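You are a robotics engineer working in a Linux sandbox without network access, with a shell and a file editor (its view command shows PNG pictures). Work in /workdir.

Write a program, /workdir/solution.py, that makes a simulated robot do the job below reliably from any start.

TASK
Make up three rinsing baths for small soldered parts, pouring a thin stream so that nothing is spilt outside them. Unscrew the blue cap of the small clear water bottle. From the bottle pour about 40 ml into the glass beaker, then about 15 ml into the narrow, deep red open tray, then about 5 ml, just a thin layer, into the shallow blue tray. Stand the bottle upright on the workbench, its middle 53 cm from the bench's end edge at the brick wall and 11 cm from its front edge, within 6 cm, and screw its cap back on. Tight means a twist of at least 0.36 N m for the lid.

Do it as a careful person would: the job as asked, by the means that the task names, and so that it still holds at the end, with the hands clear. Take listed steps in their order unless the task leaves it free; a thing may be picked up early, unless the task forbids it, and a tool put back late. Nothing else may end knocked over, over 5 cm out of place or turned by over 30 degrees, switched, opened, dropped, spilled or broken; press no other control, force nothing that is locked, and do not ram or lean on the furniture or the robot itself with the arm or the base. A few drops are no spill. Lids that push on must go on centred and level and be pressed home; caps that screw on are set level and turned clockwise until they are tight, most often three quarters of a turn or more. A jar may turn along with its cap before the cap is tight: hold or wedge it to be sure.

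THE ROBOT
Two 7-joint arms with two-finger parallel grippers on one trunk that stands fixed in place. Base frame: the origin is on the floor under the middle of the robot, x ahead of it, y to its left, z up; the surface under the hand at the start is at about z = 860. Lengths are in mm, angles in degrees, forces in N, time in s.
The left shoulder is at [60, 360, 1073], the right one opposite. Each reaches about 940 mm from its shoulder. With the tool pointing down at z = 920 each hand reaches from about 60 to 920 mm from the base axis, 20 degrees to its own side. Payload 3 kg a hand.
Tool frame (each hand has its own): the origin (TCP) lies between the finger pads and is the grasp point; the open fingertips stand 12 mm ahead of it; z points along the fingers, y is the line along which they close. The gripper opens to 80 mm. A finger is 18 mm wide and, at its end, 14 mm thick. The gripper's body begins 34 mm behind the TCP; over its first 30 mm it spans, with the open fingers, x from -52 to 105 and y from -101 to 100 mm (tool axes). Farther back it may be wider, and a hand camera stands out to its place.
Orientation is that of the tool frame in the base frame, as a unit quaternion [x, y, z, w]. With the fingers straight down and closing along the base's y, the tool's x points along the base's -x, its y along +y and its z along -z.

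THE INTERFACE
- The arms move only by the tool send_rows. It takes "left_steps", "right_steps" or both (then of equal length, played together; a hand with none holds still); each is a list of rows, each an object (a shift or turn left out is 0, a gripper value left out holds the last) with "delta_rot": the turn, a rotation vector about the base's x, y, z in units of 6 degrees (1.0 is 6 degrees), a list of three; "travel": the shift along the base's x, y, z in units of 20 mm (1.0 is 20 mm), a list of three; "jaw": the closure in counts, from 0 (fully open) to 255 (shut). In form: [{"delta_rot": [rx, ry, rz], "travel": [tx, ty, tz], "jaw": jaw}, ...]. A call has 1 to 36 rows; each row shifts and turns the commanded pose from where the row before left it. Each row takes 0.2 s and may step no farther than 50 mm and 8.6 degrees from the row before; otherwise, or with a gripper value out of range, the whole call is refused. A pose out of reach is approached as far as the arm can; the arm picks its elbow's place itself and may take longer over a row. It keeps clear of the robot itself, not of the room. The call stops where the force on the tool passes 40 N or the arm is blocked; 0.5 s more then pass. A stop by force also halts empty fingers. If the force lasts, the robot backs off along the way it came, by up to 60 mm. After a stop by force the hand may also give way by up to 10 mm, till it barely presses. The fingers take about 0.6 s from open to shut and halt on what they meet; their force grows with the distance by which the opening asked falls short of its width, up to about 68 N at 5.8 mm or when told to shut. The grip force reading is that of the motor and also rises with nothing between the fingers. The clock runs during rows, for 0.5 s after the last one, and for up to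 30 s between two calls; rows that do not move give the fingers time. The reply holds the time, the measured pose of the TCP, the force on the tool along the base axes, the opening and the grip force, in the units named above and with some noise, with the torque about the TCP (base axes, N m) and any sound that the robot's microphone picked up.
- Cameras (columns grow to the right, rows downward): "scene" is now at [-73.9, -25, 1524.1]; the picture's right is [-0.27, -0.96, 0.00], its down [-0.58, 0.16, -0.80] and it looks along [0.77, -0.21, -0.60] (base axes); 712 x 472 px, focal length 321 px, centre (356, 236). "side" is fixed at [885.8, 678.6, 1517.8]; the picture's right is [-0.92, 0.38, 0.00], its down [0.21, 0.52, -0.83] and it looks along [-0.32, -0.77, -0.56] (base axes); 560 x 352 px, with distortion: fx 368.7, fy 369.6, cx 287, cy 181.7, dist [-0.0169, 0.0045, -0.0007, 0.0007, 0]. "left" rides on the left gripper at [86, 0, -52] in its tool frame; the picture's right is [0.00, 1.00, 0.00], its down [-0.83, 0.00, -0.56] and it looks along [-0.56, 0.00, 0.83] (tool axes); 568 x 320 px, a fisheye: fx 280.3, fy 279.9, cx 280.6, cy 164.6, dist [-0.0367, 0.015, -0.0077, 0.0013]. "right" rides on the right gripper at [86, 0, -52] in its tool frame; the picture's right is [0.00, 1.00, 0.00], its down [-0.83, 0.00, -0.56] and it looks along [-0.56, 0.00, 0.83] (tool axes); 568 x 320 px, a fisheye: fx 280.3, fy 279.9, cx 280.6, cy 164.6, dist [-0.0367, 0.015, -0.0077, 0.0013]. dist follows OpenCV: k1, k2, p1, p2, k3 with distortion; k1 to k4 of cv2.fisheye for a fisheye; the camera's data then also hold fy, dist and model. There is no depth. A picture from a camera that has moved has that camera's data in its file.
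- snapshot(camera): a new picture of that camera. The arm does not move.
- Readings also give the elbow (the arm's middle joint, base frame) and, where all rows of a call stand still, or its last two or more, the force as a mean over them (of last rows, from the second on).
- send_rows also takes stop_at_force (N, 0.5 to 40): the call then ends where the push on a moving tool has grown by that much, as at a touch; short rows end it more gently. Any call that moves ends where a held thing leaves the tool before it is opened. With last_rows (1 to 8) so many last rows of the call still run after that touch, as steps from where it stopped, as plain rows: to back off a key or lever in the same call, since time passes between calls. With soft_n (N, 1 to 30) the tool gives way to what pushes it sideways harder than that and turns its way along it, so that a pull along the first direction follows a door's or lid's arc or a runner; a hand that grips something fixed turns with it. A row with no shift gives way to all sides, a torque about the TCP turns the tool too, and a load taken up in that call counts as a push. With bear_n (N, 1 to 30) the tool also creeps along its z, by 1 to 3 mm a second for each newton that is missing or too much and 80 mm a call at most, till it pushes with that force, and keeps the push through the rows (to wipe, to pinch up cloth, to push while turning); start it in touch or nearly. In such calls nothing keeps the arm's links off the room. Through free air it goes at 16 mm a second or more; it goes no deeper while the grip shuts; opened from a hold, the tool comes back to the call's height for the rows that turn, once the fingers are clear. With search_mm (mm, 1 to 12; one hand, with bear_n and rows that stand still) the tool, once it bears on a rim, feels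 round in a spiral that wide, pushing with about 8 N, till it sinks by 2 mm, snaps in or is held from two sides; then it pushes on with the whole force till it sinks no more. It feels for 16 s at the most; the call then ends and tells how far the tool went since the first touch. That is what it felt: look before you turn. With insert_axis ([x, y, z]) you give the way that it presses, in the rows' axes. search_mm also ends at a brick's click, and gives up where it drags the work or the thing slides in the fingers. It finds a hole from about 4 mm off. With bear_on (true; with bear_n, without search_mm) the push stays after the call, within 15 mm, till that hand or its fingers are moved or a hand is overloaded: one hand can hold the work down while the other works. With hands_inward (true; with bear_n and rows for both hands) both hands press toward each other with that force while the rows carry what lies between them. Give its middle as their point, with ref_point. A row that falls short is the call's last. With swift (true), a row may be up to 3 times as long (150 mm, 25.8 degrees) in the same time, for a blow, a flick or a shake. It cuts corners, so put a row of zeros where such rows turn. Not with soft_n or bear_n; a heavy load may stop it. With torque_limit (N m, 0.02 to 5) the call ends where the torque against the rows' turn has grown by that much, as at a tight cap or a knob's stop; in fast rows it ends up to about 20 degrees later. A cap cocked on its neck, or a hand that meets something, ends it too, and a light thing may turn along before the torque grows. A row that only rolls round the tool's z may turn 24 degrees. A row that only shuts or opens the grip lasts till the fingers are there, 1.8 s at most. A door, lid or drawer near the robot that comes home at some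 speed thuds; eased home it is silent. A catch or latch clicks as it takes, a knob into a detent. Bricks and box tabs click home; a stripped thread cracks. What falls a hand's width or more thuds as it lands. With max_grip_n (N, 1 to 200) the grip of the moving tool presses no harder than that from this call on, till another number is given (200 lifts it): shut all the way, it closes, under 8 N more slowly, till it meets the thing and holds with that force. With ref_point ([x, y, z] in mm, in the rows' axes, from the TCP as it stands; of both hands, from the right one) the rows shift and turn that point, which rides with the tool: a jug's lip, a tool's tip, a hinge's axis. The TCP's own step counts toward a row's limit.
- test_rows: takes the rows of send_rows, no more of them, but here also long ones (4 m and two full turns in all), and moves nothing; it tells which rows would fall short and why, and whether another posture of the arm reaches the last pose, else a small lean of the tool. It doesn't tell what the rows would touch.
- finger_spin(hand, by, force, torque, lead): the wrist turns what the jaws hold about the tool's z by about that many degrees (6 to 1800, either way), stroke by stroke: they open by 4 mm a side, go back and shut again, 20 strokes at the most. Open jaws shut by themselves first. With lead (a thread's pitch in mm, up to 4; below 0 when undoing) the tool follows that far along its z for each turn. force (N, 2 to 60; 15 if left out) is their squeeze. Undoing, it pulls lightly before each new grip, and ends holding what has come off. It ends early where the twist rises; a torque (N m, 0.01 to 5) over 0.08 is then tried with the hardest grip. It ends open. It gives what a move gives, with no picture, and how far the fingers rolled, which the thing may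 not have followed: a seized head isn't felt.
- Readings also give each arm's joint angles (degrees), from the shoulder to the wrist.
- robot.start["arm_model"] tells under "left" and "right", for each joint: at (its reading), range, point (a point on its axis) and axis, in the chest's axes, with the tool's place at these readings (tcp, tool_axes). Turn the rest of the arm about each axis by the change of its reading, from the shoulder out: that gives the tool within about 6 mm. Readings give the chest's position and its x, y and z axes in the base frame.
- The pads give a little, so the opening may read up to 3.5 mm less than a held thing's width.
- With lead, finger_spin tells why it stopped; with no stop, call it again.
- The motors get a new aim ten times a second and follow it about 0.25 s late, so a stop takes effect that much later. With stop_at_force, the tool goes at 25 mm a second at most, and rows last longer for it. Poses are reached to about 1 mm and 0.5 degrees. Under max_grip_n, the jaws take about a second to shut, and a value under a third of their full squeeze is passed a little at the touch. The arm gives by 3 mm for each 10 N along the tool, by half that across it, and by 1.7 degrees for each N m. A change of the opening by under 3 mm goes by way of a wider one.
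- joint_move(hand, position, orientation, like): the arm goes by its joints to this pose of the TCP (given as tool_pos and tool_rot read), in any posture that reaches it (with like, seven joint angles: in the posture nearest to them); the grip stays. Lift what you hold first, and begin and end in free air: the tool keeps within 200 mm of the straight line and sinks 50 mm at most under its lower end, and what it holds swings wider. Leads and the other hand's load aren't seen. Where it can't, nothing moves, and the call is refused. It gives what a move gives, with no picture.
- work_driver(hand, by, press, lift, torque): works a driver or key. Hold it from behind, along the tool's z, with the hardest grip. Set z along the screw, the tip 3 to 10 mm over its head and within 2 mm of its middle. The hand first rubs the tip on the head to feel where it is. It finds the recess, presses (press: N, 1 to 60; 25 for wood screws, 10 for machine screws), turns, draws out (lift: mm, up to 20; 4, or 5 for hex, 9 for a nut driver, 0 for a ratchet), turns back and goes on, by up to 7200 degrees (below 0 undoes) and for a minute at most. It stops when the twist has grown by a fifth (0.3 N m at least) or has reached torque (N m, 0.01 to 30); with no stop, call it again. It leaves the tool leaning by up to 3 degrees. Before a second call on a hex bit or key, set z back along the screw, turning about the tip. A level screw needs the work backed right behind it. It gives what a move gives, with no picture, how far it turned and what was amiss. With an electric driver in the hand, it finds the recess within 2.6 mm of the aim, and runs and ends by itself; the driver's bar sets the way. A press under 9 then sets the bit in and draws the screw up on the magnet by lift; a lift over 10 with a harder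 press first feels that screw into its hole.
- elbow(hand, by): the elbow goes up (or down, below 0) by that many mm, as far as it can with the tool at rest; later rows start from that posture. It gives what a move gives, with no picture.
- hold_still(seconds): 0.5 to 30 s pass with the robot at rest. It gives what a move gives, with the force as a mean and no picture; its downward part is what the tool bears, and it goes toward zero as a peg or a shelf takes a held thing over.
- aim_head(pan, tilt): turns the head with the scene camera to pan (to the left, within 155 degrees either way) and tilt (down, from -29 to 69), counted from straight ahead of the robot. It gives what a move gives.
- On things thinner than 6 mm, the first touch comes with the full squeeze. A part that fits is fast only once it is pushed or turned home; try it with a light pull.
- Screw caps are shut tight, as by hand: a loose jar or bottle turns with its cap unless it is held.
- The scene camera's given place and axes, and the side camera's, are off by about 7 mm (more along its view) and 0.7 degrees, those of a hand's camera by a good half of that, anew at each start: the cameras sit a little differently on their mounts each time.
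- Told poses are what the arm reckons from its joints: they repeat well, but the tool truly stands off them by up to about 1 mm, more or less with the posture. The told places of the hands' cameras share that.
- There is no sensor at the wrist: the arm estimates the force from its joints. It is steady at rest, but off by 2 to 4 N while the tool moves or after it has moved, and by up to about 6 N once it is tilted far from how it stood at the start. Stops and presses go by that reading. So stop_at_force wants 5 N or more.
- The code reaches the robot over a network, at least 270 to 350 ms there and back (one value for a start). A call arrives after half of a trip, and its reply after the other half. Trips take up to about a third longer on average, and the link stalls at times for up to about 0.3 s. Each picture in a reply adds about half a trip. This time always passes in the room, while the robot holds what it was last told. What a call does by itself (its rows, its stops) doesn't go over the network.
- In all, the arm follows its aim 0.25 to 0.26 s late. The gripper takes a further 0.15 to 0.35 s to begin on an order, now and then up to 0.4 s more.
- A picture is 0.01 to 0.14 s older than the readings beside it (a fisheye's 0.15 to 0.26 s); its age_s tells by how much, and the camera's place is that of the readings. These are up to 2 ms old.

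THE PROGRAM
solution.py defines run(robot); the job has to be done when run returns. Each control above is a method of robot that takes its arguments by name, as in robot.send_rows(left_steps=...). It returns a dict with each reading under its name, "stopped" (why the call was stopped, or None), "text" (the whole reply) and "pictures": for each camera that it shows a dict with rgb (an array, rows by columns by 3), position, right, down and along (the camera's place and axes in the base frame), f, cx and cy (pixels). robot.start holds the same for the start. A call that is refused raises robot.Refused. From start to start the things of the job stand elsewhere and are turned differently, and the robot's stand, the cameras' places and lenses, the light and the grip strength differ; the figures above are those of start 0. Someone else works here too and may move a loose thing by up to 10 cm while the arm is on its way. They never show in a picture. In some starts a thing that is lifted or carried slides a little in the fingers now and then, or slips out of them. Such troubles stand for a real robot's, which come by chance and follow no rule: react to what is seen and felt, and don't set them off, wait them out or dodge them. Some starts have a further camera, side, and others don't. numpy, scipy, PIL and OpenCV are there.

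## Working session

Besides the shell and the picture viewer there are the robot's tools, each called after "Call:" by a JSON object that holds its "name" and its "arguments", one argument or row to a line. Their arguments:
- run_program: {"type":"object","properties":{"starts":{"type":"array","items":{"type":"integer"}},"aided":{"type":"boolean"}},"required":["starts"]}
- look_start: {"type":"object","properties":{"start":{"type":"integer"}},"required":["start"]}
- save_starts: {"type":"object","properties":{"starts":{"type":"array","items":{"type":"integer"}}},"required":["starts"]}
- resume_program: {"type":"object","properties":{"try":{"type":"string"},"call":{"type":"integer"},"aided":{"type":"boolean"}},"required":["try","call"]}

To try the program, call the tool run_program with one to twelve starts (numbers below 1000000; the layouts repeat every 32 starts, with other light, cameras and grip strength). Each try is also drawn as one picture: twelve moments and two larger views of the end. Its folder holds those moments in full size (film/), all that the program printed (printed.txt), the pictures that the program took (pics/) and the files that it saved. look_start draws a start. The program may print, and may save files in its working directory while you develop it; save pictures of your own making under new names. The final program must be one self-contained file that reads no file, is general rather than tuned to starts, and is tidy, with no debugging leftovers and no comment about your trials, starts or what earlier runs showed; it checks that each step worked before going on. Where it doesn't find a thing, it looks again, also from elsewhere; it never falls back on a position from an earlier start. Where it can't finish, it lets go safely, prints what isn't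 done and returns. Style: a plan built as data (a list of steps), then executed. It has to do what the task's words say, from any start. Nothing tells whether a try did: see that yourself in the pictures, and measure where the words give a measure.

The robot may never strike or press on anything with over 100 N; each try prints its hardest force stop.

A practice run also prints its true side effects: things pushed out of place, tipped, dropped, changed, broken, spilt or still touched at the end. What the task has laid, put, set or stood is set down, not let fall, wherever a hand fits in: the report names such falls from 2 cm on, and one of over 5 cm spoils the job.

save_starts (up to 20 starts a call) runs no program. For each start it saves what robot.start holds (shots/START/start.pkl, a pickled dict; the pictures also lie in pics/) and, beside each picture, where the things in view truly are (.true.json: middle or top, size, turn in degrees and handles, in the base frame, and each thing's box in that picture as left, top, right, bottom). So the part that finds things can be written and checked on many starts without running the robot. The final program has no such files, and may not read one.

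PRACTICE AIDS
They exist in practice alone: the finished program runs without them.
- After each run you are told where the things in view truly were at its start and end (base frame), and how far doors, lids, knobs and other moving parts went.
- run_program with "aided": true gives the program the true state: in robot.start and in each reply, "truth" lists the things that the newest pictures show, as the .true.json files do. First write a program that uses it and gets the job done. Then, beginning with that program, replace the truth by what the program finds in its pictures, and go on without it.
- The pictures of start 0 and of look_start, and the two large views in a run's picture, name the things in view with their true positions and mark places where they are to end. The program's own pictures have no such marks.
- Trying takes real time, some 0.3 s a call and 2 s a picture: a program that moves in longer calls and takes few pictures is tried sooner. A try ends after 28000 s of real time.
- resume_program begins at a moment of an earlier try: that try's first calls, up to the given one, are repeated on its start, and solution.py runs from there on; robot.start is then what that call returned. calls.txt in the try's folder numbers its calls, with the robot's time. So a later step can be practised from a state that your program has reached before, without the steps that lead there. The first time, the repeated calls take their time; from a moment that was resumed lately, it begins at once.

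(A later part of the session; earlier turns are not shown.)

Call:
{"name": "run_program", "arguments": {
  "starts": [77,78,79,80,81,83,84,85,86,87,88,89]
}}

```text
start 77: the program ran to its end; ended at 413 s after 188 calls; force stops 0; side effects: none; picture: runs/037_start77/film.png
truly, at the start (base frame, mm): water bottle middle [682.0, -81.0, 934.0], turned -131.0 degrees; lab beaker middle [676.0, -240.0, 907.0], turned -144.0 degrees; small red tray middle [898.0, 252.0, 870.0], turned 172.0 degrees; blue load tray middle [797.0, -103.0, 864.0], turned 66.0 degrees; workbench right end top [780.0, -220.0, 860.0], turned -90.0 degrees; lid middle [682.0, -81.0, 1003.0], turned -131.0 degrees; vice jaw middle [544.0, -420.0, 930.0], slid to 0.0 (shut 0.0, open 80.0); vice screw bar middle [470.0, -420.0, 906.0], turned to 0.0 degrees (shut 0.0, open 200.0)
truly, at the end (base frame, mm): water bottle middle [700.0, -14.0, 934.0], turned -131.0 degrees; lab beaker middle [676.0, -240.0, 907.0], turned -144.0 degrees; small red tray middle [898.0, 252.0, 870.0], turned 172.0 degrees; blue load tray middle [797.0, -103.0, 864.0], turned 66.0 degrees; workbench right end top [780.0, -220.0, 860.0], turned -90.0 degrees; vice jaw middle [544.0, -420.0, 930.0], slid to 0.0 (shut 0.0, open 80.0); vice screw bar middle [470.0, -420.0, 906.0], turned to 0.0 degrees (shut 0.0, open 200.0)
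truly, parts that move: vice jaw slides from 0 (shut) to 80 (open) mm: 0 at the start, 0 to 0 on the way, 0 at the end; vice screw bar turns from 0 (shut) to 200 (open) degrees: 0 at the start, 0 to 0 on the way, 0 at the end; crane boom turns from 0 (shut) to 360 (open) degrees: -0 at the start, -0 to -0 on the way, -0 at the end; parts scale tare button slides from 0 (shut) to 2 (open) mm: -0 at the start, -0 to -0 on the way, -0 at the end; test button slides from 0 (shut) to 3 (open) mm: -0 at the start, -0 to -0 on the way, -0 at the end; hook down button slides from 0 (shut) to 3 (open) mm: -0 at the start, -0 to -0 on the way, -0 at the end; crane hook turns from -100 (shut) to 100 (open) degrees: -0 at the start, -0 to -0 on the way, -0 at the end; hoist line slides from -44 (shut) to 69 (open) mm: 0 at the start, 0 to 0 on the way, 0 at the end
53|108   gauge 149.9 shift [-0.05, 0.08, 0.07]
61|131   pour 149.9-24.3 ready 0.0/3.5
64|136   gauge 126.7 shift [-0.05, 0.04, -0.05]
72|158   pour 126.7-15.5 ready -1.1/1.6
75|162   gauge 111.0 shift [-0.07, 0.0, 0.11]
38.9 ml are in the beaker.
99|207   gauge 111.0 shift [-0.01, 0.06, -0.15]
107|230   pour 111.0-10.8 ready 0.0/3.5
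110|234   gauge 98.0 shift [-0.0, 0.08, -0.17]
118|256   pour 98.0-2.0 ready 3.3/1.6
121|261   gauge 96.2 shift [0.02, 0.12, -0.07]
14.8 ml are in the red tray.
129|284   pour 96.2-4.1 ready 2.9/1.5
132|288   gauge 91.4 shift [0.04, 0.18, 0.17]
4.8 ml are in the blue tray.
Done.
0:0/0s 1:9/15s 2:25/45s 3:40/84s 4:49/101s 5:75/162s 6:121/261s 7:132/288s 8:153/325s 9:168/357s 10:182/400s end 188/412s real 1702s

start 78: the program ran to its end; ended at 432 s after 193 calls; force stops 0; side effects: none; picture: runs/037_start78/film.png
truly, at the start (base frame, mm): water bottle middle [666.0, -201.0, 934.0], turned 169.0 degrees; lab beaker middle [767.0, -130.0, 907.0], turned -122.0 degrees; small red tray middle [768.0, 254.0, 870.0], turned -14.0 degrees; blue load tray middle [777.0, 0.0, 864.0], turned -91.0 degrees; workbench right end top [780.0, -220.0, 860.0], turned -90.0 degrees; lid middle [666.0, -201.0, 1003.0], turned 169.0 degrees; vice jaw middle [545.0, -420.0, 930.0], slid to 0.0 (shut 0.0, open 80.0); vice screw bar middle [470.0, -420.0, 906.0], turned to 0.0 degrees (shut 0.0, open 200.0)
truly, at the end (base frame, mm): water bottle middle [693.0, -15.0, 934.0], turned -175.0 degrees; lab beaker middle [767.0, -130.0, 907.0], turned -123.0 degrees; small red tray middle [768.0, 254.0, 870.0], turned -14.0 degrees; blue load tray middle [777.0, 0.0, 864.0], turned -91.0 degrees; workbench right end top [780.0, -220.0, 860.0], turned -90.0 degrees; vice jaw middle [545.0, -420.0, 930.0], slid to 0.0 (shut 0.0, open 80.0); vice screw bar middle [470.0, -420.0, 906.0], turned to 0.0 degrees (shut 0.0, open 200.0)
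truly, parts that move: vice jaw slides from 0 (shut) to 80 (open) mm: 0 at the start, 0 to 0 on the way, 0 at the end; vice screw bar turns from 0 (shut) to 200 (open) degrees: 0 at the start, 0 to 0 on the way, 0 at the end; crane boom turns from 0 (shut) to 360 (open) degrees: -0 at the start, -0 to -0 on the way, -0 at the end; parts scale tare button slides from 0 (shut) to 2 (open) mm: -0 at the start, -0 to -0 on the way, -0 at the end; test button slides from 0 (shut) to 3 (open) mm: -0 at the start, -0 to -0 on the way, -0 at the end; hook down button slides from 0 (shut) to 3 (open) mm: -0 at the start, -0 to -0 on the way, -0 at the end; hook up button slides from 0 (shut) to 3 (open) mm: -0 at the start, -0 to -0 on the way, -0 at the end; speed dial turns from -60 (shut) to 60 (open) degrees: -0 at the start, -0 to -0 on the way, -0 at the end
50|104   gauge 146.7 shift [-0.13, 0.19, 1.13]
58|128   pour 146.7-24.3 ready 0.0/3.5
61|132   gauge 116.3 shift [-0.16, 0.13, 1.16]
69|153   pour 116.3-9.1 ready 6.4/1.6
72|158   gauge 106.7 shift [-0.18, 0.14, 1.19]
40.0 ml are in the beaker.
97|204   gauge 106.7 shift [-0.01, 0.03, 0.04]
105|226   pour 106.7-10.8 ready 0.0/3.5
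108|232   gauge 90.5 shift [0.06, 0.08, -0.28]
16.2 ml are in the red tray.
116|255   pour 90.5-4.0 ready 7.8/1.6
119|259   gauge 88.0 shift [0.04, 0.14, -0.27]
127|282   pour 88.0-2.2 ready 5.7/1.4
130|286   gauge 86.5 shift [0.02, 0.26, -0.22]
138|309   pour 86.5-1.0 ready 4.7/1.4
141|313   gauge 85.3 shift [-0.02, 0.24, -0.09]
5.2 ml are in the blue tray.
Done.
0:0/0s 1:9/16s 2:25/47s 3:40/83s 4:46/97s 5:72/158s 6:108/232s 7:141/313s 8:162/352s 9:173/375s 10:187/420s end 193/432s real 1826s

start 79: the program ran to its end; ended at 419 s after 193 calls; force stops 0; side effects: none; picture: runs/037_start79/film.png
truly, at the start (base frame, mm): water bottle middle [761.0, 39.0, 934.0], turned -13.0 degrees; lab beaker middle [780.0, -359.0, 907.0], turned -41.0 degrees; small red tray middle [720.0, 295.0, 870.0], turned -144.0 degrees; blue load tray middle [843.0, 47.0, 864.0], turned 63.0 degrees; workbench right end top [830.0, -170.0, 860.0], turned -90.0 degrees; vice jaw middle [594.0, -370.0, 930.0], slid to 0.0 (shut 0.0, open 80.0); vice screw bar middle [520.0, -370.0, 906.0], turned to 0.0 degrees (shut 0.0, open 200.0); lid middle [761.0, 39.0, 1003.0], turned -13.0 degrees
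truly, at the end (base frame, mm): water bottle middle [733.0, 38.0, 934.0], turned -11.0 degrees; lab beaker middle [780.0, -359.0, 907.0], turned -41.0 degrees; small red tray middle [720.0, 295.0, 870.0], turned -144.0 degrees; blue load tray middle [843.0, 47.0, 864.0], turned 63.0 degrees; workbench right end top [830.0, -170.0, 860.0], turned -90.0 degrees; vice screw bar middle [520.0, -370.0, 906.0], turned to 0.0 degrees (shut 0.0, open 200.0); vice jaw middle [594.0, -370.0, 930.0], slid to 0.0 (shut 0.0, open 80.0)
truly, parts that move: vice jaw slides from 0 (shut) to 80 (open) mm: 0 at the start, 0 to 0 on the way, 0 at the end; vice screw bar turns from 0 (shut) to 200 (open) degrees: 0 at the start, 0 to 0 on the way, 0 at the end; crane boom turns from 0 (shut) to 360 (open) degrees: -0 at the start, -0 to -0 on the way, -0 at the end; parts scale tare button slides from 0 (shut) to 2 (open) mm: -0 at the start, -0 to -0 on the way, -0 at the end; test button slides from 0 (shut) to 3 (open) mm: -0 at the start, -0 to -0 on the way, -0 at the end; hook down button slides from 0 (shut) to 3 (open) mm: -0 at the start, -0 to -0 on the way, -0 at the end; hook up button slides from 0 (shut) to 3 (open) mm: -0 at the start, -0 to -0 on the way, -0 at the end; speed dial turns from -60 (shut) to 60 (open) degrees: -0 at the start, -0 to -0 on the way, -0 at the end
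53|105   gauge 147.7 shift [-0.1, 0.06, 0.8]
61|129   pour 147.7-24.3 ready 0.0/3.5
64|135   gauge 119.8 shift [-0.05, 0.22, 1.83]
72|157   pour 119.8-11.2 ready 3.8/1.6
75|163   gauge 105.0 shift [0.02, 0.23, 2.03]
42.7 ml are in the beaker.
101|209   gauge 105.0 shift [0.01, 0.06, -0.2]
110|232   pour 105.0-10.8 ready 0.0/3.5
114|239   gauge 89.9 shift [0.01, 0.15, -0.15]
15.1 ml are in the red tray.
123|262   pour 89.9-4.0 ready 6.3/1.6
126|267   gauge 86.1 shift [0.02, 0.2, -0.09]
134|287   pour 86.1-1.2 ready 6.0/1.4
137|292   gauge 85.5 shift [0.04, 0.26, -0.01]
4.5 ml are in the blue tray.
Done.
0:0/0s 1:9/15s 2:25/45s 3:40/81s 4:49/99s 5:75/163s 6:114/239s 7:137/292s 8:158/330s 9:172/360s 10:187/406s end 193/418s real 1761s

start 80: the program ran to its end; ended at 496 s after 218 calls; force stops 0; side effects: none; picture: runs/037_start80/film.png
truly, at the start (base frame, mm): water bottle middle [627.0, -251.0, 934.0], turned 161.0 degrees; lab beaker middle [702.0, -394.0, 907.0], turned -23.0 degrees; small red tray middle [714.0, 277.0, 870.0], turned 80.0 degrees; blue load tray middle [721.0, 111.0, 864.0], turned -102.0 degrees; workbench right end top [730.0, -170.0, 860.0], turned -90.0 degrees; lid middle [627.0, -251.0, 1003.0], turned 161.0 degrees; vice jaw middle [495.0, -370.0, 930.0], slid to 0.0 (shut 0.0, open 80.0); vice screw bar middle [420.0, -370.0, 906.0], turned to 0.0 degrees (shut 0.0, open 200.0); brass wire coil middle [830.0, 94.0, 862.0], turned 130.0 degrees; copper wire coil middle [853.0, 132.0, 862.0], turned 90.0 degrees
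truly, at the end (base frame, mm): water bottle middle [649.0, 39.0, 934.0], turned -132.0 degrees; lab beaker middle [702.0, -394.0, 907.0], turned -23.0 degrees; small red tray middle [714.0, 277.0, 870.0], turned 80.0 degrees; blue load tray middle [721.0, 111.0, 864.0], turned -103.0 degrees; workbench right end top [730.0, -170.0, 860.0], turned -90.0 degrees; vice jaw middle [495.0, -370.0, 930.0], slid to 0.0 (shut 0.0, open 80.0); vice screw bar middle [420.0, -370.0, 906.0], turned to 0.0 degrees (shut 0.0, open 200.0)
truly, parts that move: vice jaw slides from 0 (shut) to 80 (open) mm: 0 at the start, 0 to 0 on the way, 0 at the end; vice screw bar turns from 0 (shut) to 200 (open) degrees: 0 at the start, 0 to 0 on the way, 0 at the end; crane boom turns from 0 (shut) to 360 (open) degrees: -0 at the start, -0 to -0 on the way, -0 at the end; parts scale tare button slides from 0 (shut) to 2 (open) mm: -0 at the start, -0 to -0 on the way, -0 at the end; test button slides from 0 (shut) to 3 (open) mm: -0 at the start, -0 to -0 on the way, -0 at the end; hook down button slides from 0 (shut) to 3 (open) mm: -0 at the start, -0 to -0 on the way, -0 at the end; hook up button slides from 0 (shut) to 3 (open) mm: -0 at the start, -0 to -0 on the way, -0 at the end; speed dial turns from -60 (shut) to 60 (open) degrees: -0 at the start, -0 to -0 on the way, -0 at the end
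51|105   gauge 151.4 shift [0.06, 0.05, 0.18]
59|129   pour 151.4-24.3 ready 0.0/3.5
62|135   gauge 126.3 shift [0.08, 0.06, 0.12]
70|158   pour 126.3-13.7 ready 0.9/1.6
73|164   gauge 113.1 shift [0.11, 0.03, 0.33]
81|184   pour 113.1-1.6 ready 0.5/1.3
84|190   gauge 112.0 shift [0.14, 0.03, 0.3]
39.5 ml are in the beaker.
109|236   gauge 112.0 shift [-0.01, -0.01, -0.07]
117|262   pour 112.0-10.8 ready 0.0/3.5
120|266   gauge 98.9 shift [-0.03, 0.02, -0.07]
128|290   pour 98.9-2.0 ready 3.3/1.6
131|295   gauge 96.9 shift [-0.06, 0.06, 0.15]
15.1 ml are in the red tray.
139|315   pour 96.9-4.1 ready 3.4/1.5
142|320   gauge 93.8 shift [-0.07, 0.09, 0.15]
150|340   pour 93.8-1.8 ready 2.2/1.4
153|344   gauge 92.8 shift [-0.08, 0.1, 0.16]
161|364   pour 92.8-0.9 ready 1.1/1.4
165|370   gauge 92.4 shift [-0.09, 0.12, 0.16]
4.5 ml are in the blue tray.
Done.
0:0/0s 1:10/18s 2:26/48s 3:41/84s 4:47/98s 5:84/190s 6:131/295s 7:165/370s 8:185/409s 9:198/437s 10:212/482s end 218/495s real 1980s

start 81: the program ran to its end; ended at 395 s after 173 calls; force stops 0; side effects: none; picture: runs/037_start81/film.png
truly, at the start (base frame, mm): water bottle middle [684.0, -131.0, 934.0], turned -177.0 degrees; lab beaker middle [797.0, -106.0, 907.0], turned -86.0 degrees; small red tray middle [713.0, 151.0, 870.0], turned 79.0 degrees; blue load tray middle [793.0, -10.0, 864.0], turned 72.0 degrees; workbench right end top [780.0, -220.0, 860.0], turned -90.0 degrees; vice jaw middle [544.0, -420.0, 930.0], slid to 0.0 (shut 0.0, open 80.0); lid middle [684.0, -131.0, 1003.0], turned -177.0 degrees; vice screw bar middle [470.0, -420.0, 906.0], turned to 0.0 degrees (shut 0.0, open 200.0)
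truly, at the end (base frame, mm): water bottle middle [701.0, -16.0, 934.0], turned -169.0 degrees; lab beaker middle [797.0, -106.0, 907.0], turned -86.0 degrees; small red tray middle [713.0, 151.0, 870.0], turned 79.0 degrees; blue load tray middle [793.0, -10.0, 864.0], turned 72.0 degrees; workbench right end top [780.0, -220.0, 860.0], turned -90.0 degrees; vice jaw middle [544.0, -420.0, 930.0], slid to 0.0 (shut 0.0, open 80.0); vice screw bar middle [470.0, -420.0, 906.0], turned to 0.0 degrees (shut 0.0, open 200.0)
truly, parts that move: vice jaw slides from 0 (shut) to 80 (open) mm: 0 at the start, 0 to 0 on the way, 0 at the end; vice screw bar turns from 0 (shut) to 200 (open) degrees: 0 at the start, 0 to 0 on the way, 0 at the end; crane boom turns from 0 (shut) to 360 (open) degrees: -0 at the start, -0 to -0 on the way, -0 at the end; parts scale tare button slides from 0 (shut) to 2 (open) mm: -0 at the start, -0 to -0 on the way, -0 at the end; test button slides from 0 (shut) to 3 (open) mm: -0 at the start, -0 to -0 on the way, -0 at the end; hook down button slides from 0 (shut) to 3 (open) mm: -0 at the start, -0 to -0 on the way, -0 at the end; hook up button slides from 0 (shut) to 3 (open) mm: -0 at the start, -0 to -0 on the way, -0 at the end; crane hook turns from -100 (shut) to 100 (open) degrees: -0 at the start, -0 to -0 on the way, -0 at the end
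54|113   gauge 149.4 shift [-0.02, -0.05, 0.14]
62|138   pour 149.4-24.3 ready 0.0/3.5
65|143   gauge 123.9 shift [-0.04, 0.07, 0.17]
73|166   pour 123.9-13.4 ready 1.3/1.6
76|170   gauge 109.1 shift [-0.04, 0.14, 0.43]
40.3 ml are in the beaker.
84|194   pour 109.1-13.3 ready 2.5/1.3
87|199   gauge 94.9 shift [-0.02, 0.13, 0.21]
14.2 ml are in the red tray.
95|220   pour 94.9-4.2 ready 3.1/1.3
98|224   gauge 91.9 shift [-0.0, 0.11, 0.47]
106|245   pour 91.9-1.8 ready 1.9/1.3
110|252   gauge 90.7 shift [0.02, 0.12, 0.12]
118|271   pour 90.7-0.8 ready 0.9/1.3
121|276   gauge 90.3 shift [0.03, 0.16, 0.31]
4.6 ml are in the blue tray.
Done.
0:0/0s 1:9/16s 2:25/47s 3:40/86s 4:50/106s 5:76/170s 6:87/199s 7:121/276s 8:140/307s 9:152/336s 10:166/380s end 173/395s real 1851s

start 83: the program ran to its end; ended at 717 s after 331 calls; force stops 0; side effects: none; picture: runs/037_start83/film.png
truly, at the start (base frame, mm): water bottle middle [679.0, -237.0, 934.0], turned 126.0 degrees; lab beaker middle [754.0, -397.0, 907.0], turned 150.0 degrees; small red tray middle [686.0, 194.0, 870.0], turned 65.0 degrees; blue load tray middle [678.0, -129.0, 864.0], turned 84.0 degrees; workbench right end top [780.0, -220.0, 860.0], turned -90.0 degrees; lid middle [679.0, -237.0, 1003.0], turned 126.0 degrees; vice jaw middle [545.0, -420.0, 930.0], slid to 0.0 (shut 0.0, open 80.0); vice screw bar middle [470.0, -420.0, 906.0], turned to 0.0 degrees (shut 0.0, open 200.0)
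truly, at the end (base frame, mm): water bottle middle [699.0, -11.0, 934.0], turned 109.0 degrees; lab beaker middle [754.0, -397.0, 907.0], turned 150.0 degrees; small red tray middle [686.0, 194.0, 870.0], turned 65.0 degrees; blue load tray middle [678.0, -129.0, 864.0], turned 84.0 degrees; workbench right end top [780.0, -220.0, 860.0], turned -90.0 degrees; vice jaw middle [545.0, -420.0, 930.0], slid to 0.0 (shut 0.0, open 80.0); vice screw bar middle [470.0, -420.0, 906.0], turned to 0.0 degrees (shut 0.0, open 200.0); lid middle [655.0, 406.0, 868.0], turned 129.0 degrees
truly, parts that move: vice jaw slides from 0 (shut) to 80 (open) mm: 0 at the start, 0 to 0 on the way, 0 at the end; vice screw bar turns from 0 (shut) to 200 (open) degrees: 0 at the start, 0 to 0 on the way, 0 at the end; crane boom turns from 0 (shut) to 360 (open) degrees: -0 at the start, -0 to -0 on the way, -0 at the end; parts scale tare button slides from 0 (shut) to 2 (open) mm: -0 at the start, -0 to -0 on the way, -0 at the end; test button slides from 0 (shut) to 3 (open) mm: -0 at the start, -0 to -0 on the way, -0 at the end; hook down button slides from 0 (shut) to 3 (open) mm: -0 at the start, -0 to -0 on the way, -0 at the end; hook up button slides from 0 (shut) to 3 (open) mm: -0 at the start, -0 to -0 on the way, -0 at the end; speed dial turns from -60 (shut) to 60 (open) degrees: -0 at the start, -0 to -0 on the way, -0 at the end
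18|38   fetch (array([657.7432364 , -13.14940029]),)
53|114   gauge 148.7 shift [0.06, 0.12, -0.31]
61|138   pour 148.7-24.3 ready 0.0/3.5
64|144   gauge 123.0 shift [0.1, 0.12, -0.24]
72|166   pour 123.0-13.3 ready 1.4/1.6
75|172   gauge 106.6 shift [0.12, 0.08, -0.18]
42.1 ml are in the beaker.
85|199   pour 106.6-13.3 ready 4.1/1.3
112|240   regrip ()
116|247   gauge 95.0 shift [-0.01, 0.01, 0.09]
126|271   pour 95.0-2.3 ready 0.0/3.5
129|276   gauge 91.8 shift [0.01, 0.02, 0.05]
14.8 ml are in the red tray.
139|300   pour 91.8-3.8 ready 3.2/1.9
143|306   gauge 88.4 shift [0.01, 0.04, 0.1]
153|330   pour 88.4-1.5 ready 2.5/1.5
156|334   gauge 87.1 shift [0.01, 0.03, 0.1]
4.7 ml are in the blue tray.
Could not set the cap on the bottle: the cap has slid in the fingers.
Could not set the cap on the bottle: the left arm was stopped on its way: stopped in row 7 (left hand): the held thing left the tool; the commanded pose is now the measured one.
Could not set the cap on the bottle: the cap does not go over the neck.
Could not set the cap on the bottle: the cap does not go over the neck.
Could not let go: the left arm was stopped on its way: stopped in row 16 (left hand): the held thing left the tool; the commanded pose is now the measured one.
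305|648   search ('cap',)
Could not set the cap on the bottle: the cap does not go over the neck.
Not done: set the cap on the bottle; screw the cap tight; let go and clear the hands.
0:0/0s 1:10/17s 2:28/57s 3:43/93s 4:49/107s 5:75/172s 6:129/276s 7:156/334s 8:175/364s 7:197/411s 8:208/427s 7:222/459s 8:232/474s 7:261/547s 8:272/564s 7:293/627s 8:303/644s end 331/716s real 2671s

start 84: the program ran to its end; ended at 551 s after 257 calls; force stops 0; side effects: none; picture: runs/037_start84/film.png
truly, at the start (base frame, mm): water bottle middle [642.0, -39.0, 934.0], turned 53.0 degrees; lab beaker middle [715.0, -414.0, 907.0], turned -58.0 degrees; small red tray middle [809.0, 235.0, 870.0], turned -127.0 degrees; blue load tray middle [734.0, -49.0, 864.0], turned -109.0 degrees; workbench right end top [730.0, -220.0, 860.0], turned -90.0 degrees; vice jaw middle [494.0, -420.0, 930.0], slid to 0.0 (shut 0.0, open 80.0); lid middle [642.0, -39.0, 1003.0], turned 53.0 degrees; vice screw bar middle [420.0, -420.0, 906.0], turned to 0.0 degrees (shut 0.0, open 200.0); parts scale tare button middle [829.0, -315.0, 879.0], slid to -0.0 (shut 0.0, open 2.0)
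truly, at the end (base frame, mm): water bottle middle [649.0, -21.0, 934.0], turned 44.0 degrees; lab beaker middle [715.0, -414.0, 907.0], turned -58.0 degrees; small red tray middle [809.0, 235.0, 870.0], turned -127.0 degrees; blue load tray middle [734.0, -49.0, 864.0], turned -109.0 degrees; workbench right end top [730.0, -220.0, 860.0], turned -90.0 degrees; vice jaw middle [494.0, -420.0, 930.0], slid to 0.0 (shut 0.0, open 80.0); vice screw bar middle [420.0, -420.0, 906.0], turned to 0.0 degrees (shut 0.0, open 200.0)
truly, parts that move: vice jaw slides from 0 (shut) to 80 (open) mm: 0 at the start, 0 to 0 on the way, 0 at the end; vice screw bar turns from 0 (shut) to 200 (open) degrees: 0 at the start, 0 to 0 on the way, 0 at the end; parts scale tare button slides from 0 (shut) to 2 (open) mm: -0 at the start, -0 to -0 on the way, -0 at the end; crane boom turns from 0 (shut) to 360 (open) degrees: -0 at the start, -0 to -0 on the way, -0 at the end; test button slides from 0 (shut) to 3 (open) mm: -0 at the start, -0 to -0 on the way, -0 at the end; crane hook turns from -100 (shut) to 100 (open) degrees: -0 at the start, -0 to -0 on the way, -0 at the end; hoist line slides from -44 (shut) to 69 (open) mm: 0 at the start, 0 to 0 on the way, 0 at the end; hoist line knot turns from 0 (shut) to 360 (open) degrees: -0 at the start, -0 to -0 on the way, -0 at the end
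64|125   regrip ()
68|132   gauge 149.8 shift [-0.03, -0.02, -0.04]
82|167   pour 149.8-24.3 ready 0.0/3.5
85|172   gauge 124.4 shift [0.02, -0.09, 0.22]
111|218   regrip ()
115|225   gauge 124.4 shift [-0.04, -0.06, -0.12]
129|259   pour 124.4-11.4 ready 0.0/3.5
133|266   gauge 111.5 shift [-0.02, 0.01, -0.09]
143|289   pour 111.5-1.8 ready 2.3/1.6
146|294   gauge 110.9 shift [-0.03, 0.01, -0.22]
38.9 ml are in the beaker.
172|344   gauge 110.9 shift [-0.03, 0.02, 0.32]
180|370   pour 110.9-10.8 ready 0.0/3.5
183|375   gauge 98.3 shift [-0.09, 0.01, 0.39]
191|400   pour 98.3-2.4 ready 2.7/1.6
194|405   gauge 96.9 shift [-0.15, 0.01, 0.56]
14.0 ml are in the red tray.
202|425   pour 96.9-4.1 ready 1.0/1.5
206|432   gauge 91.1 shift [-0.16, 0.05, 0.72]
5.7 ml are in the blue tray.
Done.
0:0/0s 1:9/16s 2:20/39s 3:35/76s 4:42/91s 5:146/294s 6:194/405s 7:206/432s 8:226/470s 9:237/493s 10:251/537s end 257/550s real 2063s

start 85: the program ran to its end; ended at 554 s after 277 calls; force stops 0; side effects: none; picture: runs/037_start85/film.png
truly, at the start (base frame, mm): water bottle middle [677.0, -223.0, 934.0], turned -135.0 degrees; lab beaker middle [818.0, -360.0, 907.0], turned -5.0 degrees; small red tray middle [713.0, 276.0, 870.0], turned 111.0 degrees; blue load tray middle [829.0, -39.0, 864.0], turned -171.0 degrees; workbench right end top [780.0, -170.0, 860.0], turned -90.0 degrees; lid middle [677.0, -223.0, 1003.0], turned -135.0 degrees; vice jaw middle [545.0, -370.0, 930.0], slid to 0.0 (shut 0.0, open 80.0); vice screw bar middle [470.0, -370.0, 906.0], turned to 0.0 degrees (shut 0.0, open 200.0)
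truly, at the end (base frame, mm): water bottle middle [701.0, 30.0, 934.0], turned -106.0 degrees; lab beaker middle [818.0, -360.0, 907.0], turned -5.0 degrees; small red tray middle [713.0, 276.0, 870.0], turned 111.0 degrees; blue load tray middle [829.0, -39.0, 864.0], turned -171.0 degrees; workbench right end top [780.0, -170.0, 860.0], turned -90.0 degrees; vice jaw middle [545.0, -370.0, 930.0], slid to 0.0 (shut 0.0, open 80.0); vice screw bar middle [470.0, -370.0, 906.0], turned to 0.0 degrees (shut 0.0, open 200.0)
truly, parts that move: vice jaw slides from 0 (shut) to 80 (open) mm: 0 at the start, 0 to 0 on the way, 0 at the end; vice screw bar turns from 0 (shut) to 200 (open) degrees: 0 at the start, 0 to 0 on the way, 0 at the end; crane boom turns from 0 (shut) to 360 (open) degrees: -0 at the start, -0 to -0 on the way, -0 at the end; parts scale tare button slides from 0 (shut) to 2 (open) mm: -0 at the start, -0 to -0 on the way, -0 at the end; test button slides from 0 (shut) to 3 (open) mm: -0 at the start, -0 to -0 on the way, -0 at the end; hook down button slides from 0 (shut) to 3 (open) mm: -0 at the start, -0 to -0 on the way, -0 at the end; hook up button slides from 0 (shut) to 3 (open) mm: -0 at the start, -0 to -0 on the way, -0 at the end; speed dial turns from -60 (shut) to 60 (open) degrees: -0 at the start, -0 to -0 on the way, -0 at the end
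68|126   gauge 150.5 shift [-0.0, 0.01, 0.03]
76|149   pour 150.5-24.3 ready 0.0/3.5
79|154   gauge 125.6 shift [-0.1, 0.01, 0.02]
87|175   pour 125.6-13.9 ready 0.7/1.6
90|180   gauge 111.0 shift [-0.26, 0.01, -0.04]
39.5 ml are in the beaker.
121|238   gauge 111.0 shift [-0.02, 0.01, -0.22]
131|262   pour 111.0-10.8 ready 0.0/3.5
134|267   gauge 98.5 shift [0.15, 0.02, 0.39]
144|290   pour 98.5-2.5 ready 2.6/1.6
147|294   gauge 95.7 shift [0.18, 0.05, 0.44]
15.3 ml are in the red tray.
175|342   regrip ()
Could not pour 5 ml into the blue tray: the left arm was stopped on its way: stopped in row 6 (left hand): the held thing left the tool; the commanded pose is now the measured one.
198|383   gauge 95.7 shift [0.01, 0.01, -0.31]
208|407   pour 95.7-2.7 ready 0.0/3.5
211|412   gauge 93.0 shift [0.04, -0.51, 0.32]
221|435   pour 93.0-1.9 ready 0.2/1.8
224|440   gauge 91.3 shift [0.06, -0.56, 0.4]
4.4 ml are in the blue tray.
Done.
0:0/0s 1:10/17s 2:40/66s 3:55/101s 4:64/119s 5:90/180s 6:147/294s 6:182/356s 7:224/440s 8:242/466s 9:256/497s 10:270/539s end 277/553s real 2133s

start 86: the program ran to its end; ended at 449 s after 213 calls; force stops 0; side effects: none; picture: runs/037_start86/film.png
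truly, at the start (base frame, mm): water bottle middle [630.0, -69.0, 934.0], turned -157.0 degrees; lab beaker middle [645.0, -200.0, 907.0], turned -23.0 degrees; small red tray middle [678.0, 343.0, 870.0], turned -140.0 degrees; blue load tray middle [832.0, 40.0, 864.0], turned -5.0 degrees; workbench right end top [730.0, -170.0, 860.0], turned -90.0 degrees; lid middle [630.0, -69.0, 1003.0], turned -157.0 degrees; vice jaw middle [494.0, -370.0, 930.0], slid to 0.0 (shut 0.0, open 80.0); vice screw bar middle [420.0, -370.0, 906.0], turned to 0.0 degrees (shut 0.0, open 200.0)
truly, at the end (base frame, mm): water bottle middle [641.0, 29.0, 934.0], turned -146.0 degrees; lab beaker middle [645.0, -200.0, 907.0], turned -23.0 degrees; small red tray middle [678.0, 343.0, 870.0], turned -140.0 degrees; blue load tray middle [832.0, 40.0, 864.0], turned -5.0 degrees; workbench right end top [730.0, -170.0, 860.0], turned -90.0 degrees; vice jaw middle [494.0, -370.0, 930.0], slid to 0.0 (shut 0.0, open 80.0); vice screw bar middle [420.0, -370.0, 906.0], turned to 0.0 degrees (shut 0.0, open 200.0)
truly, parts that move: vice jaw slides from 0 (shut) to 80 (open) mm: 0 at the start, 0 to 0 on the way, 0 at the end; vice screw bar turns from 0 (shut) to 200 (open) degrees: 0 at the start, 0 to 0 on the way, 0 at the end; crane boom turns from 0 (shut) to 360 (open) degrees: -0 at the start, -0 to -0 on the way, -0 at the end; parts scale tare button slides from 0 (shut) to 2 (open) mm: -0 at the start, -0 to -0 on the way, -0 at the end; test button slides from 0 (shut) to 3 (open) mm: -0 at the start, -0 to -0 on the way, -0 at the end; hook down button slides from 0 (shut) to 3 (open) mm: -0 at the start, -0 to -0 on the way, -0 at the end; hook up button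 slides from 0 (shut) to 3 (open) mm: -0 at the start, -0 to -0 on the way, -0 at the end; swing right button slides from 0 (shut) to 3 (open) mm: -0 at the start, -0 to -0 on the way, -0 at the end
45|92   gauge 150.6 shift [-0.05, 0.03, -0.37]
53|115   pour 150.6-24.3 ready 0.0/3.5
56|120   gauge 126.9 shift [-0.06, 0.0, -0.33]
64|142   pour 126.9-15.0 ready -0.6/1.6
67|147   gauge 114.0 shift [-0.07, -0.02, -0.34]
75|166   pour 114.0-3.4 ready -2.4/1.3
78|171   gauge 110.6 shift [-0.08, -0.04, -0.39]
40.0 ml are in the beaker.
104|216   gauge 110.6 shift [-0.06, -0.03, -0.48]
112|237   pour 110.6-10.8 ready 0.0/3.5
115|241   gauge 102.6 shift [-0.15, -0.1, -0.6]
123|262   pour 102.6-6.0 ready -3.9/1.6
126|266   gauge 94.5 shift [-0.17, -0.07, -0.52]
16.1 ml are in the red tray.
134|288   pour 94.5-4.1 ready -1.4/1.4
147|304   gauge 90.1 shift [-0.17, -0.04, -0.57]
4.4 ml are in the blue tray.
Done.
0:0/0s 1:9/15s 2:19/35s 3:34/71s 4:41/87s 5:78/171s 6:126/266s 7:147/304s 8:182/368s 9:193/395s 10:207/437s end 213/449s real 1838s

start 87: the program ran to its end; ended at 452 s after 208 calls; force stops 0; side effects: none; picture: runs/037_start87/film.png
truly, at the start (base frame, mm): water bottle middle [869.0, 7.0, 934.0], turned 81.0 degrees; lab beaker middle [946.0, -309.0, 907.0], turned 20.0 degrees; small red tray middle [905.0, 402.0, 870.0], turned -67.0 degrees; blue load tray middle [848.0, 163.0, 864.0], turned 119.0 degrees; workbench right end top [830.0, -120.0, 860.0], turned -90.0 degrees; vice jaw middle [595.0, -320.0, 930.0], slid to 0.0 (shut 0.0, open 80.0); vice screw bar middle [520.0, -320.0, 906.0], turned to 0.0 degrees (shut 0.0, open 200.0)
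truly, at the end (base frame, mm): water bottle middle [751.0, 85.0, 934.0], turned 83.0 degrees; lab beaker middle [946.0, -309.0, 907.0], turned 20.0 degrees; small red tray middle [905.0, 402.0, 870.0], turned -67.0 degrees; blue load tray middle [848.0, 163.0, 864.0], turned 119.0 degrees; workbench right end top [830.0, -120.0, 860.0], turned -90.0 degrees; vice screw bar middle [520.0, -320.0, 906.0], turned to 0.0 degrees (shut 0.0, open 200.0); vice jaw middle [595.0, -320.0, 930.0], slid to 0.0 (shut 0.0, open 80.0)
truly, parts that move: vice jaw slides from 0 (shut) to 80 (open) mm: 0 at the start, 0 to 0 on the way, 0 at the end; vice screw bar turns from 0 (shut) to 200 (open) degrees: 0 at the start, 0 to 0 on the way, 0 at the end; crane boom turns from 0 (shut) to 360 (open) degrees: -0 at the start, -0 to -0 on the way, -0 at the end; parts scale tare button slides from 0 (shut) to 2 (open) mm: -0 at the start, -0 to -0 on the way, -0 at the end; test button slides from 0 (shut) to 3 (open) mm: -0 at the start, -0 to -0 on the way, -0 at the end; hook down button slides from 0 (shut) to 3 (open) mm: -0 at the start, -0 to -0 on the way, -0 at the end; crane hook turns from -100 (shut) to 100 (open) degrees: -0 at the start, -0 to -0 on the way, -0 at the end; hoist line slides from -44 (shut) to 69 (open) mm: 0 at the start, 0 to 0 on the way, 0 at the end
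11|21   search ('beaker',)
56|113   gauge 148.3 shift [-0.32, 0.04, -0.15]
64|140   pour 148.3-24.3 ready 0.0/3.5
67|145   gauge 117.9 shift [-0.24, 0.04, -0.12]
75|168   pour 117.9-9.0 ready 6.4/1.6
79|175   gauge 109.0 shift [0.29, 0.1, 0.85]
39.3 ml are in the beaker.
103|222   gauge 109.0 shift [-0.16, 0.33, 0.15]
111|245   pour 109.0-10.8 ready 0.0/3.5
132|277   regrip ()
136|283   gauge 95.9 shift [0.01, 0.01, -0.1]
144|304   pour 95.9-1.4 ready 0.0/3.5
147|309   gauge 93.7 shift [0.0, 0.08, -0.2]
15.3 ml are in the red tray.
155|330   pour 93.7-3.7 ready 3.4/2.0
158|335   gauge 89.3 shift [-0.0, 0.13, -0.26]
4.4 ml are in the blue tray.
Done.
0:0/0s 1:11/21s 2:28/53s 3:43/89s 4:52/107s 5:79/175s 6:147/309s 7:158/335s 8:178/374s 9:188/396s 10:202/439s end 208/452s real 1881s

start 88: the program ran to its end; ended at 592 s after 277 calls; force stops 0; side effects: none; picture: runs/037_start88/film.png
truly, at the start (base frame, mm): water bottle middle [672.0, -7.0, 934.0], turned 21.0 degrees; lab beaker middle [794.0, -229.0, 907.0], turned 163.0 degrees; small red tray middle [706.0, 289.0, 870.0], turned -144.0 degrees; blue load tray middle [805.0, -7.0, 864.0], turned 58.0 degrees; workbench right end top [780.0, -170.0, 860.0], turned -90.0 degrees; lid middle [672.0, -7.0, 1003.0], turned 21.0 degrees; vice jaw middle [544.0, -370.0, 930.0], slid to 0.0 (shut 0.0, open 80.0); vice screw bar middle [470.0, -370.0, 906.0], turned to 0.0 degrees (shut 0.0, open 200.0)
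truly, at the end (base frame, mm): water bottle middle [699.0, 32.0, 934.0], turned 16.0 degrees; lab beaker middle [794.0, -229.0, 907.0], turned 163.0 degrees; small red tray middle [706.0, 289.0, 870.0], turned -144.0 degrees; blue load tray middle [805.0, -7.0, 864.0], turned 58.0 degrees; workbench right end top [780.0, -170.0, 860.0], turned -90.0 degrees; vice jaw middle [544.0, -370.0, 930.0], slid to 0.0 (shut 0.0, open 80.0); vice screw bar middle [470.0, -370.0, 906.0], turned to 0.0 degrees (shut 0.0, open 200.0)
truly, parts that move: vice jaw slides from 0 (shut) to 80 (open) mm: 0 at the start, 0 to 0 on the way, 0 at the end; vice screw bar turns from 0 (shut) to 200 (open) degrees: 0 at the start, 0 to 0 on the way, 0 at the end; crane boom turns from 0 (shut) to 360 (open) degrees: -0 at the start, -0 to -0 on the way, -0 at the end; parts scale tare button slides from 0 (shut) to 2 (open) mm: -0 at the start, -0 to -0 on the way, -0 at the end; test button slides from 0 (shut) to 3 (open) mm: -0 at the start, -0 to -0 on the way, -0 at the end; hook down button slides from 0 (shut) to 3 (open) mm: -0 at the start, -0 to -0 on the way, -0 at the end; hook up button slides from 0 (shut) to 3 (open) mm: -0 at the start, -0 to -0 on the way, -0 at the end; speed dial turns from -60 (shut) to 60 (open) degrees: -0 at the start, -0 to -0 on the way, -0 at the end
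Could not pour 40 ml into the beaker: the right arm was stopped on its way: stopped in row 6 (right hand): the held thing left the tool; the commanded pose is now the measured one.
62|131   gauge 150.8 shift [0.01, 0.01, -0.19]
70|154   pour 150.8-24.3 ready 0.0/3.5
73|159   gauge 126.6 shift [-0.02, 0.05, -0.25]
81|181   pour 126.6-14.6 ready -0.2/1.6
84|186   gauge 109.4 shift [-0.04, 0.1, -0.22]
41.4 ml are in the beaker.
108|232   gauge 109.4 shift [-0.0, 0.07, -0.2]
116|254   pour 109.4-10.8 ready 0.0/3.5
137|287   regrip ()
141|293   gauge 105.3 shift [-0.0, -0.02, -0.2]
149|315   pour 105.3-7.4 ready 0.0/3.5
152|319   gauge 97.6 shift [-0.01, 0.05, -0.2]
160|340   pour 97.6-3.0 ready 0.4/1.6
163|345   gauge 94.7 shift [-0.02, 0.11, -0.15]
14.7 ml are in the red tray.
173|371   pour 94.7-4.1 ready 0.2/1.4
176|375   gauge 91.4 shift [-0.0, 0.21, -0.16]
186|400   pour 91.4-1.6 ready -0.8/1.3
190|406   gauge 89.9 shift [-0.01, 0.28, -0.06]
4.8 ml are in the blue tray.
Could not set the cap on the bottle: the cap has slid in the fingers.
Done.
0:0/0s 1:9/15s 2:20/38s 3:35/75s 4:41/89s 4:47/103s 5:84/186s 6:163/345s 7:190/406s 8:211/446s 7:234/495s 8:244/511s 9:257/536s 10:271/579s end 277/591s real 2230s

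start 89: the program ran to its end; ended at 432 s after 216 calls; force stops 0; side effects: water bottle tipped; spilled 13 ml or g; something was spilt; picture: runs/037_start89/film.png
truly, at the start (base frame, mm): water bottle middle [811.0, 1.0, 934.0], turned 101.0 degrees; lab beaker middle [748.0, -301.0, 907.0], turned -135.0 degrees; small red tray middle [791.0, 175.0, 870.0], turned 125.0 degrees; blue load tray middle [824.0, -90.0, 864.0], turned 68.0 degrees; workbench right end top [780.0, -220.0, 860.0], turned -90.0 degrees; vice jaw middle [545.0, -420.0, 930.0], slid to 0.0 (shut 0.0, open 80.0); vice screw bar middle [470.0, -420.0, 906.0], turned to 0.0 degrees (shut 0.0, open 200.0); lid middle [811.0, 1.0, 1003.0], turned 101.0 degrees
truly, at the end (base frame, mm): water bottle middle [691.0, 86.0, 888.0], turned -178.0 degrees; lab beaker middle [748.0, -301.0, 907.0], turned -135.0 degrees; small red tray middle [791.0, 175.0, 870.0], turned 125.0 degrees; blue load tray middle [824.0, -90.0, 864.0], turned 68.0 degrees; workbench right end top [780.0, -220.0, 860.0], turned -90.0 degrees; vice jaw middle [545.0, -420.0, 930.0], slid to 0.0 (shut 0.0, open 80.0); vice screw bar middle [470.0, -420.0, 906.0], turned to 0.0 degrees (shut 0.0, open 200.0)
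truly, parts that move: vice jaw slides from 0 (shut) to 80 (open) mm: 0 at the start, 0 to 0 on the way, 0 at the end; vice screw bar turns from 0 (shut) to 200 (open) degrees: 0 at the start, 0 to 0 on the way, 0 at the end; crane boom turns from 0 (shut) to 360 (open) degrees: -0 at the start, -0 to -0 on the way, -0 at the end; parts scale tare button slides from 0 (shut) to 2 (open) mm: -0 at the start, -0 to -0 on the way, -0 at the end; test button slides from 0 (shut) to 3 (open) mm: -0 at the start, -0 to -0 on the way, -0 at the end; hook down button slides from 0 (shut) to 3 (open) mm: -0 at the start, -0 to -0 on the way, -0 at the end; crane hook turns from -100 (shut) to 100 (open) degrees: -0 at the start, -0 to -0 on the way, -0 at the end; hoist line slides from -44 (shut) to 69 (open) mm: 0 at the start, 0 to 0 on the way, 0 at the end
68|129   gauge 150.4 shift [-0.02, 0.03, 0.31]
76|153   pour 150.4-24.3 ready 0.0/3.5
79|157   gauge 124.5 shift [-0.03, 0.04, 0.2]
87|179   pour 124.5-13.0 ready 1.7/1.6
90|184   gauge 117.5 shift [-0.3, -0.1, 0.16]
115|225   regrip ()
119|232   gauge 117.5 shift [-0.02, 0.06, 0.19]
127|252   pour 117.5-5.5 ready 0.0/3.5
131|259   gauge 112.8 shift [-0.08, 0.21, 0.19]
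139|279   pour 112.8-2.4 ready -1.7/1.7
142|284   gauge 110.8 shift [-0.13, 0.28, 0.19]
39.6 ml are in the beaker.
Could not pour 15 ml into the red tray: the left arm was stopped on its way: stopped in row 6 (left hand): the held thing left the tool; the commanded pose is now the measured one.
196|401   search ('bottle',)
Could not pour 15 ml into the red tray: no hand gets at the bottle.
Could not pour 15 ml into the red tray: no hand gets at the bottle.
Could not pour 15 ml into the red tray: no hand gets at the bottle.
Could not pour 15 ml into the red tray: no hand gets at the bottle.
Not done: pour 15 ml into the red tray; pour 5 ml into the blue tray; stand the bottle at its place; set the cap on the bottle; screw the cap tight; let go and clear the hands.
0:0/0s 1:9/16s 2:39/65s 3:54/103s 4:64/122s 5:142/284s 5:169/338s 5:201/411s 5:206/418s 5:211/425s end 216/432s real 1615s
```

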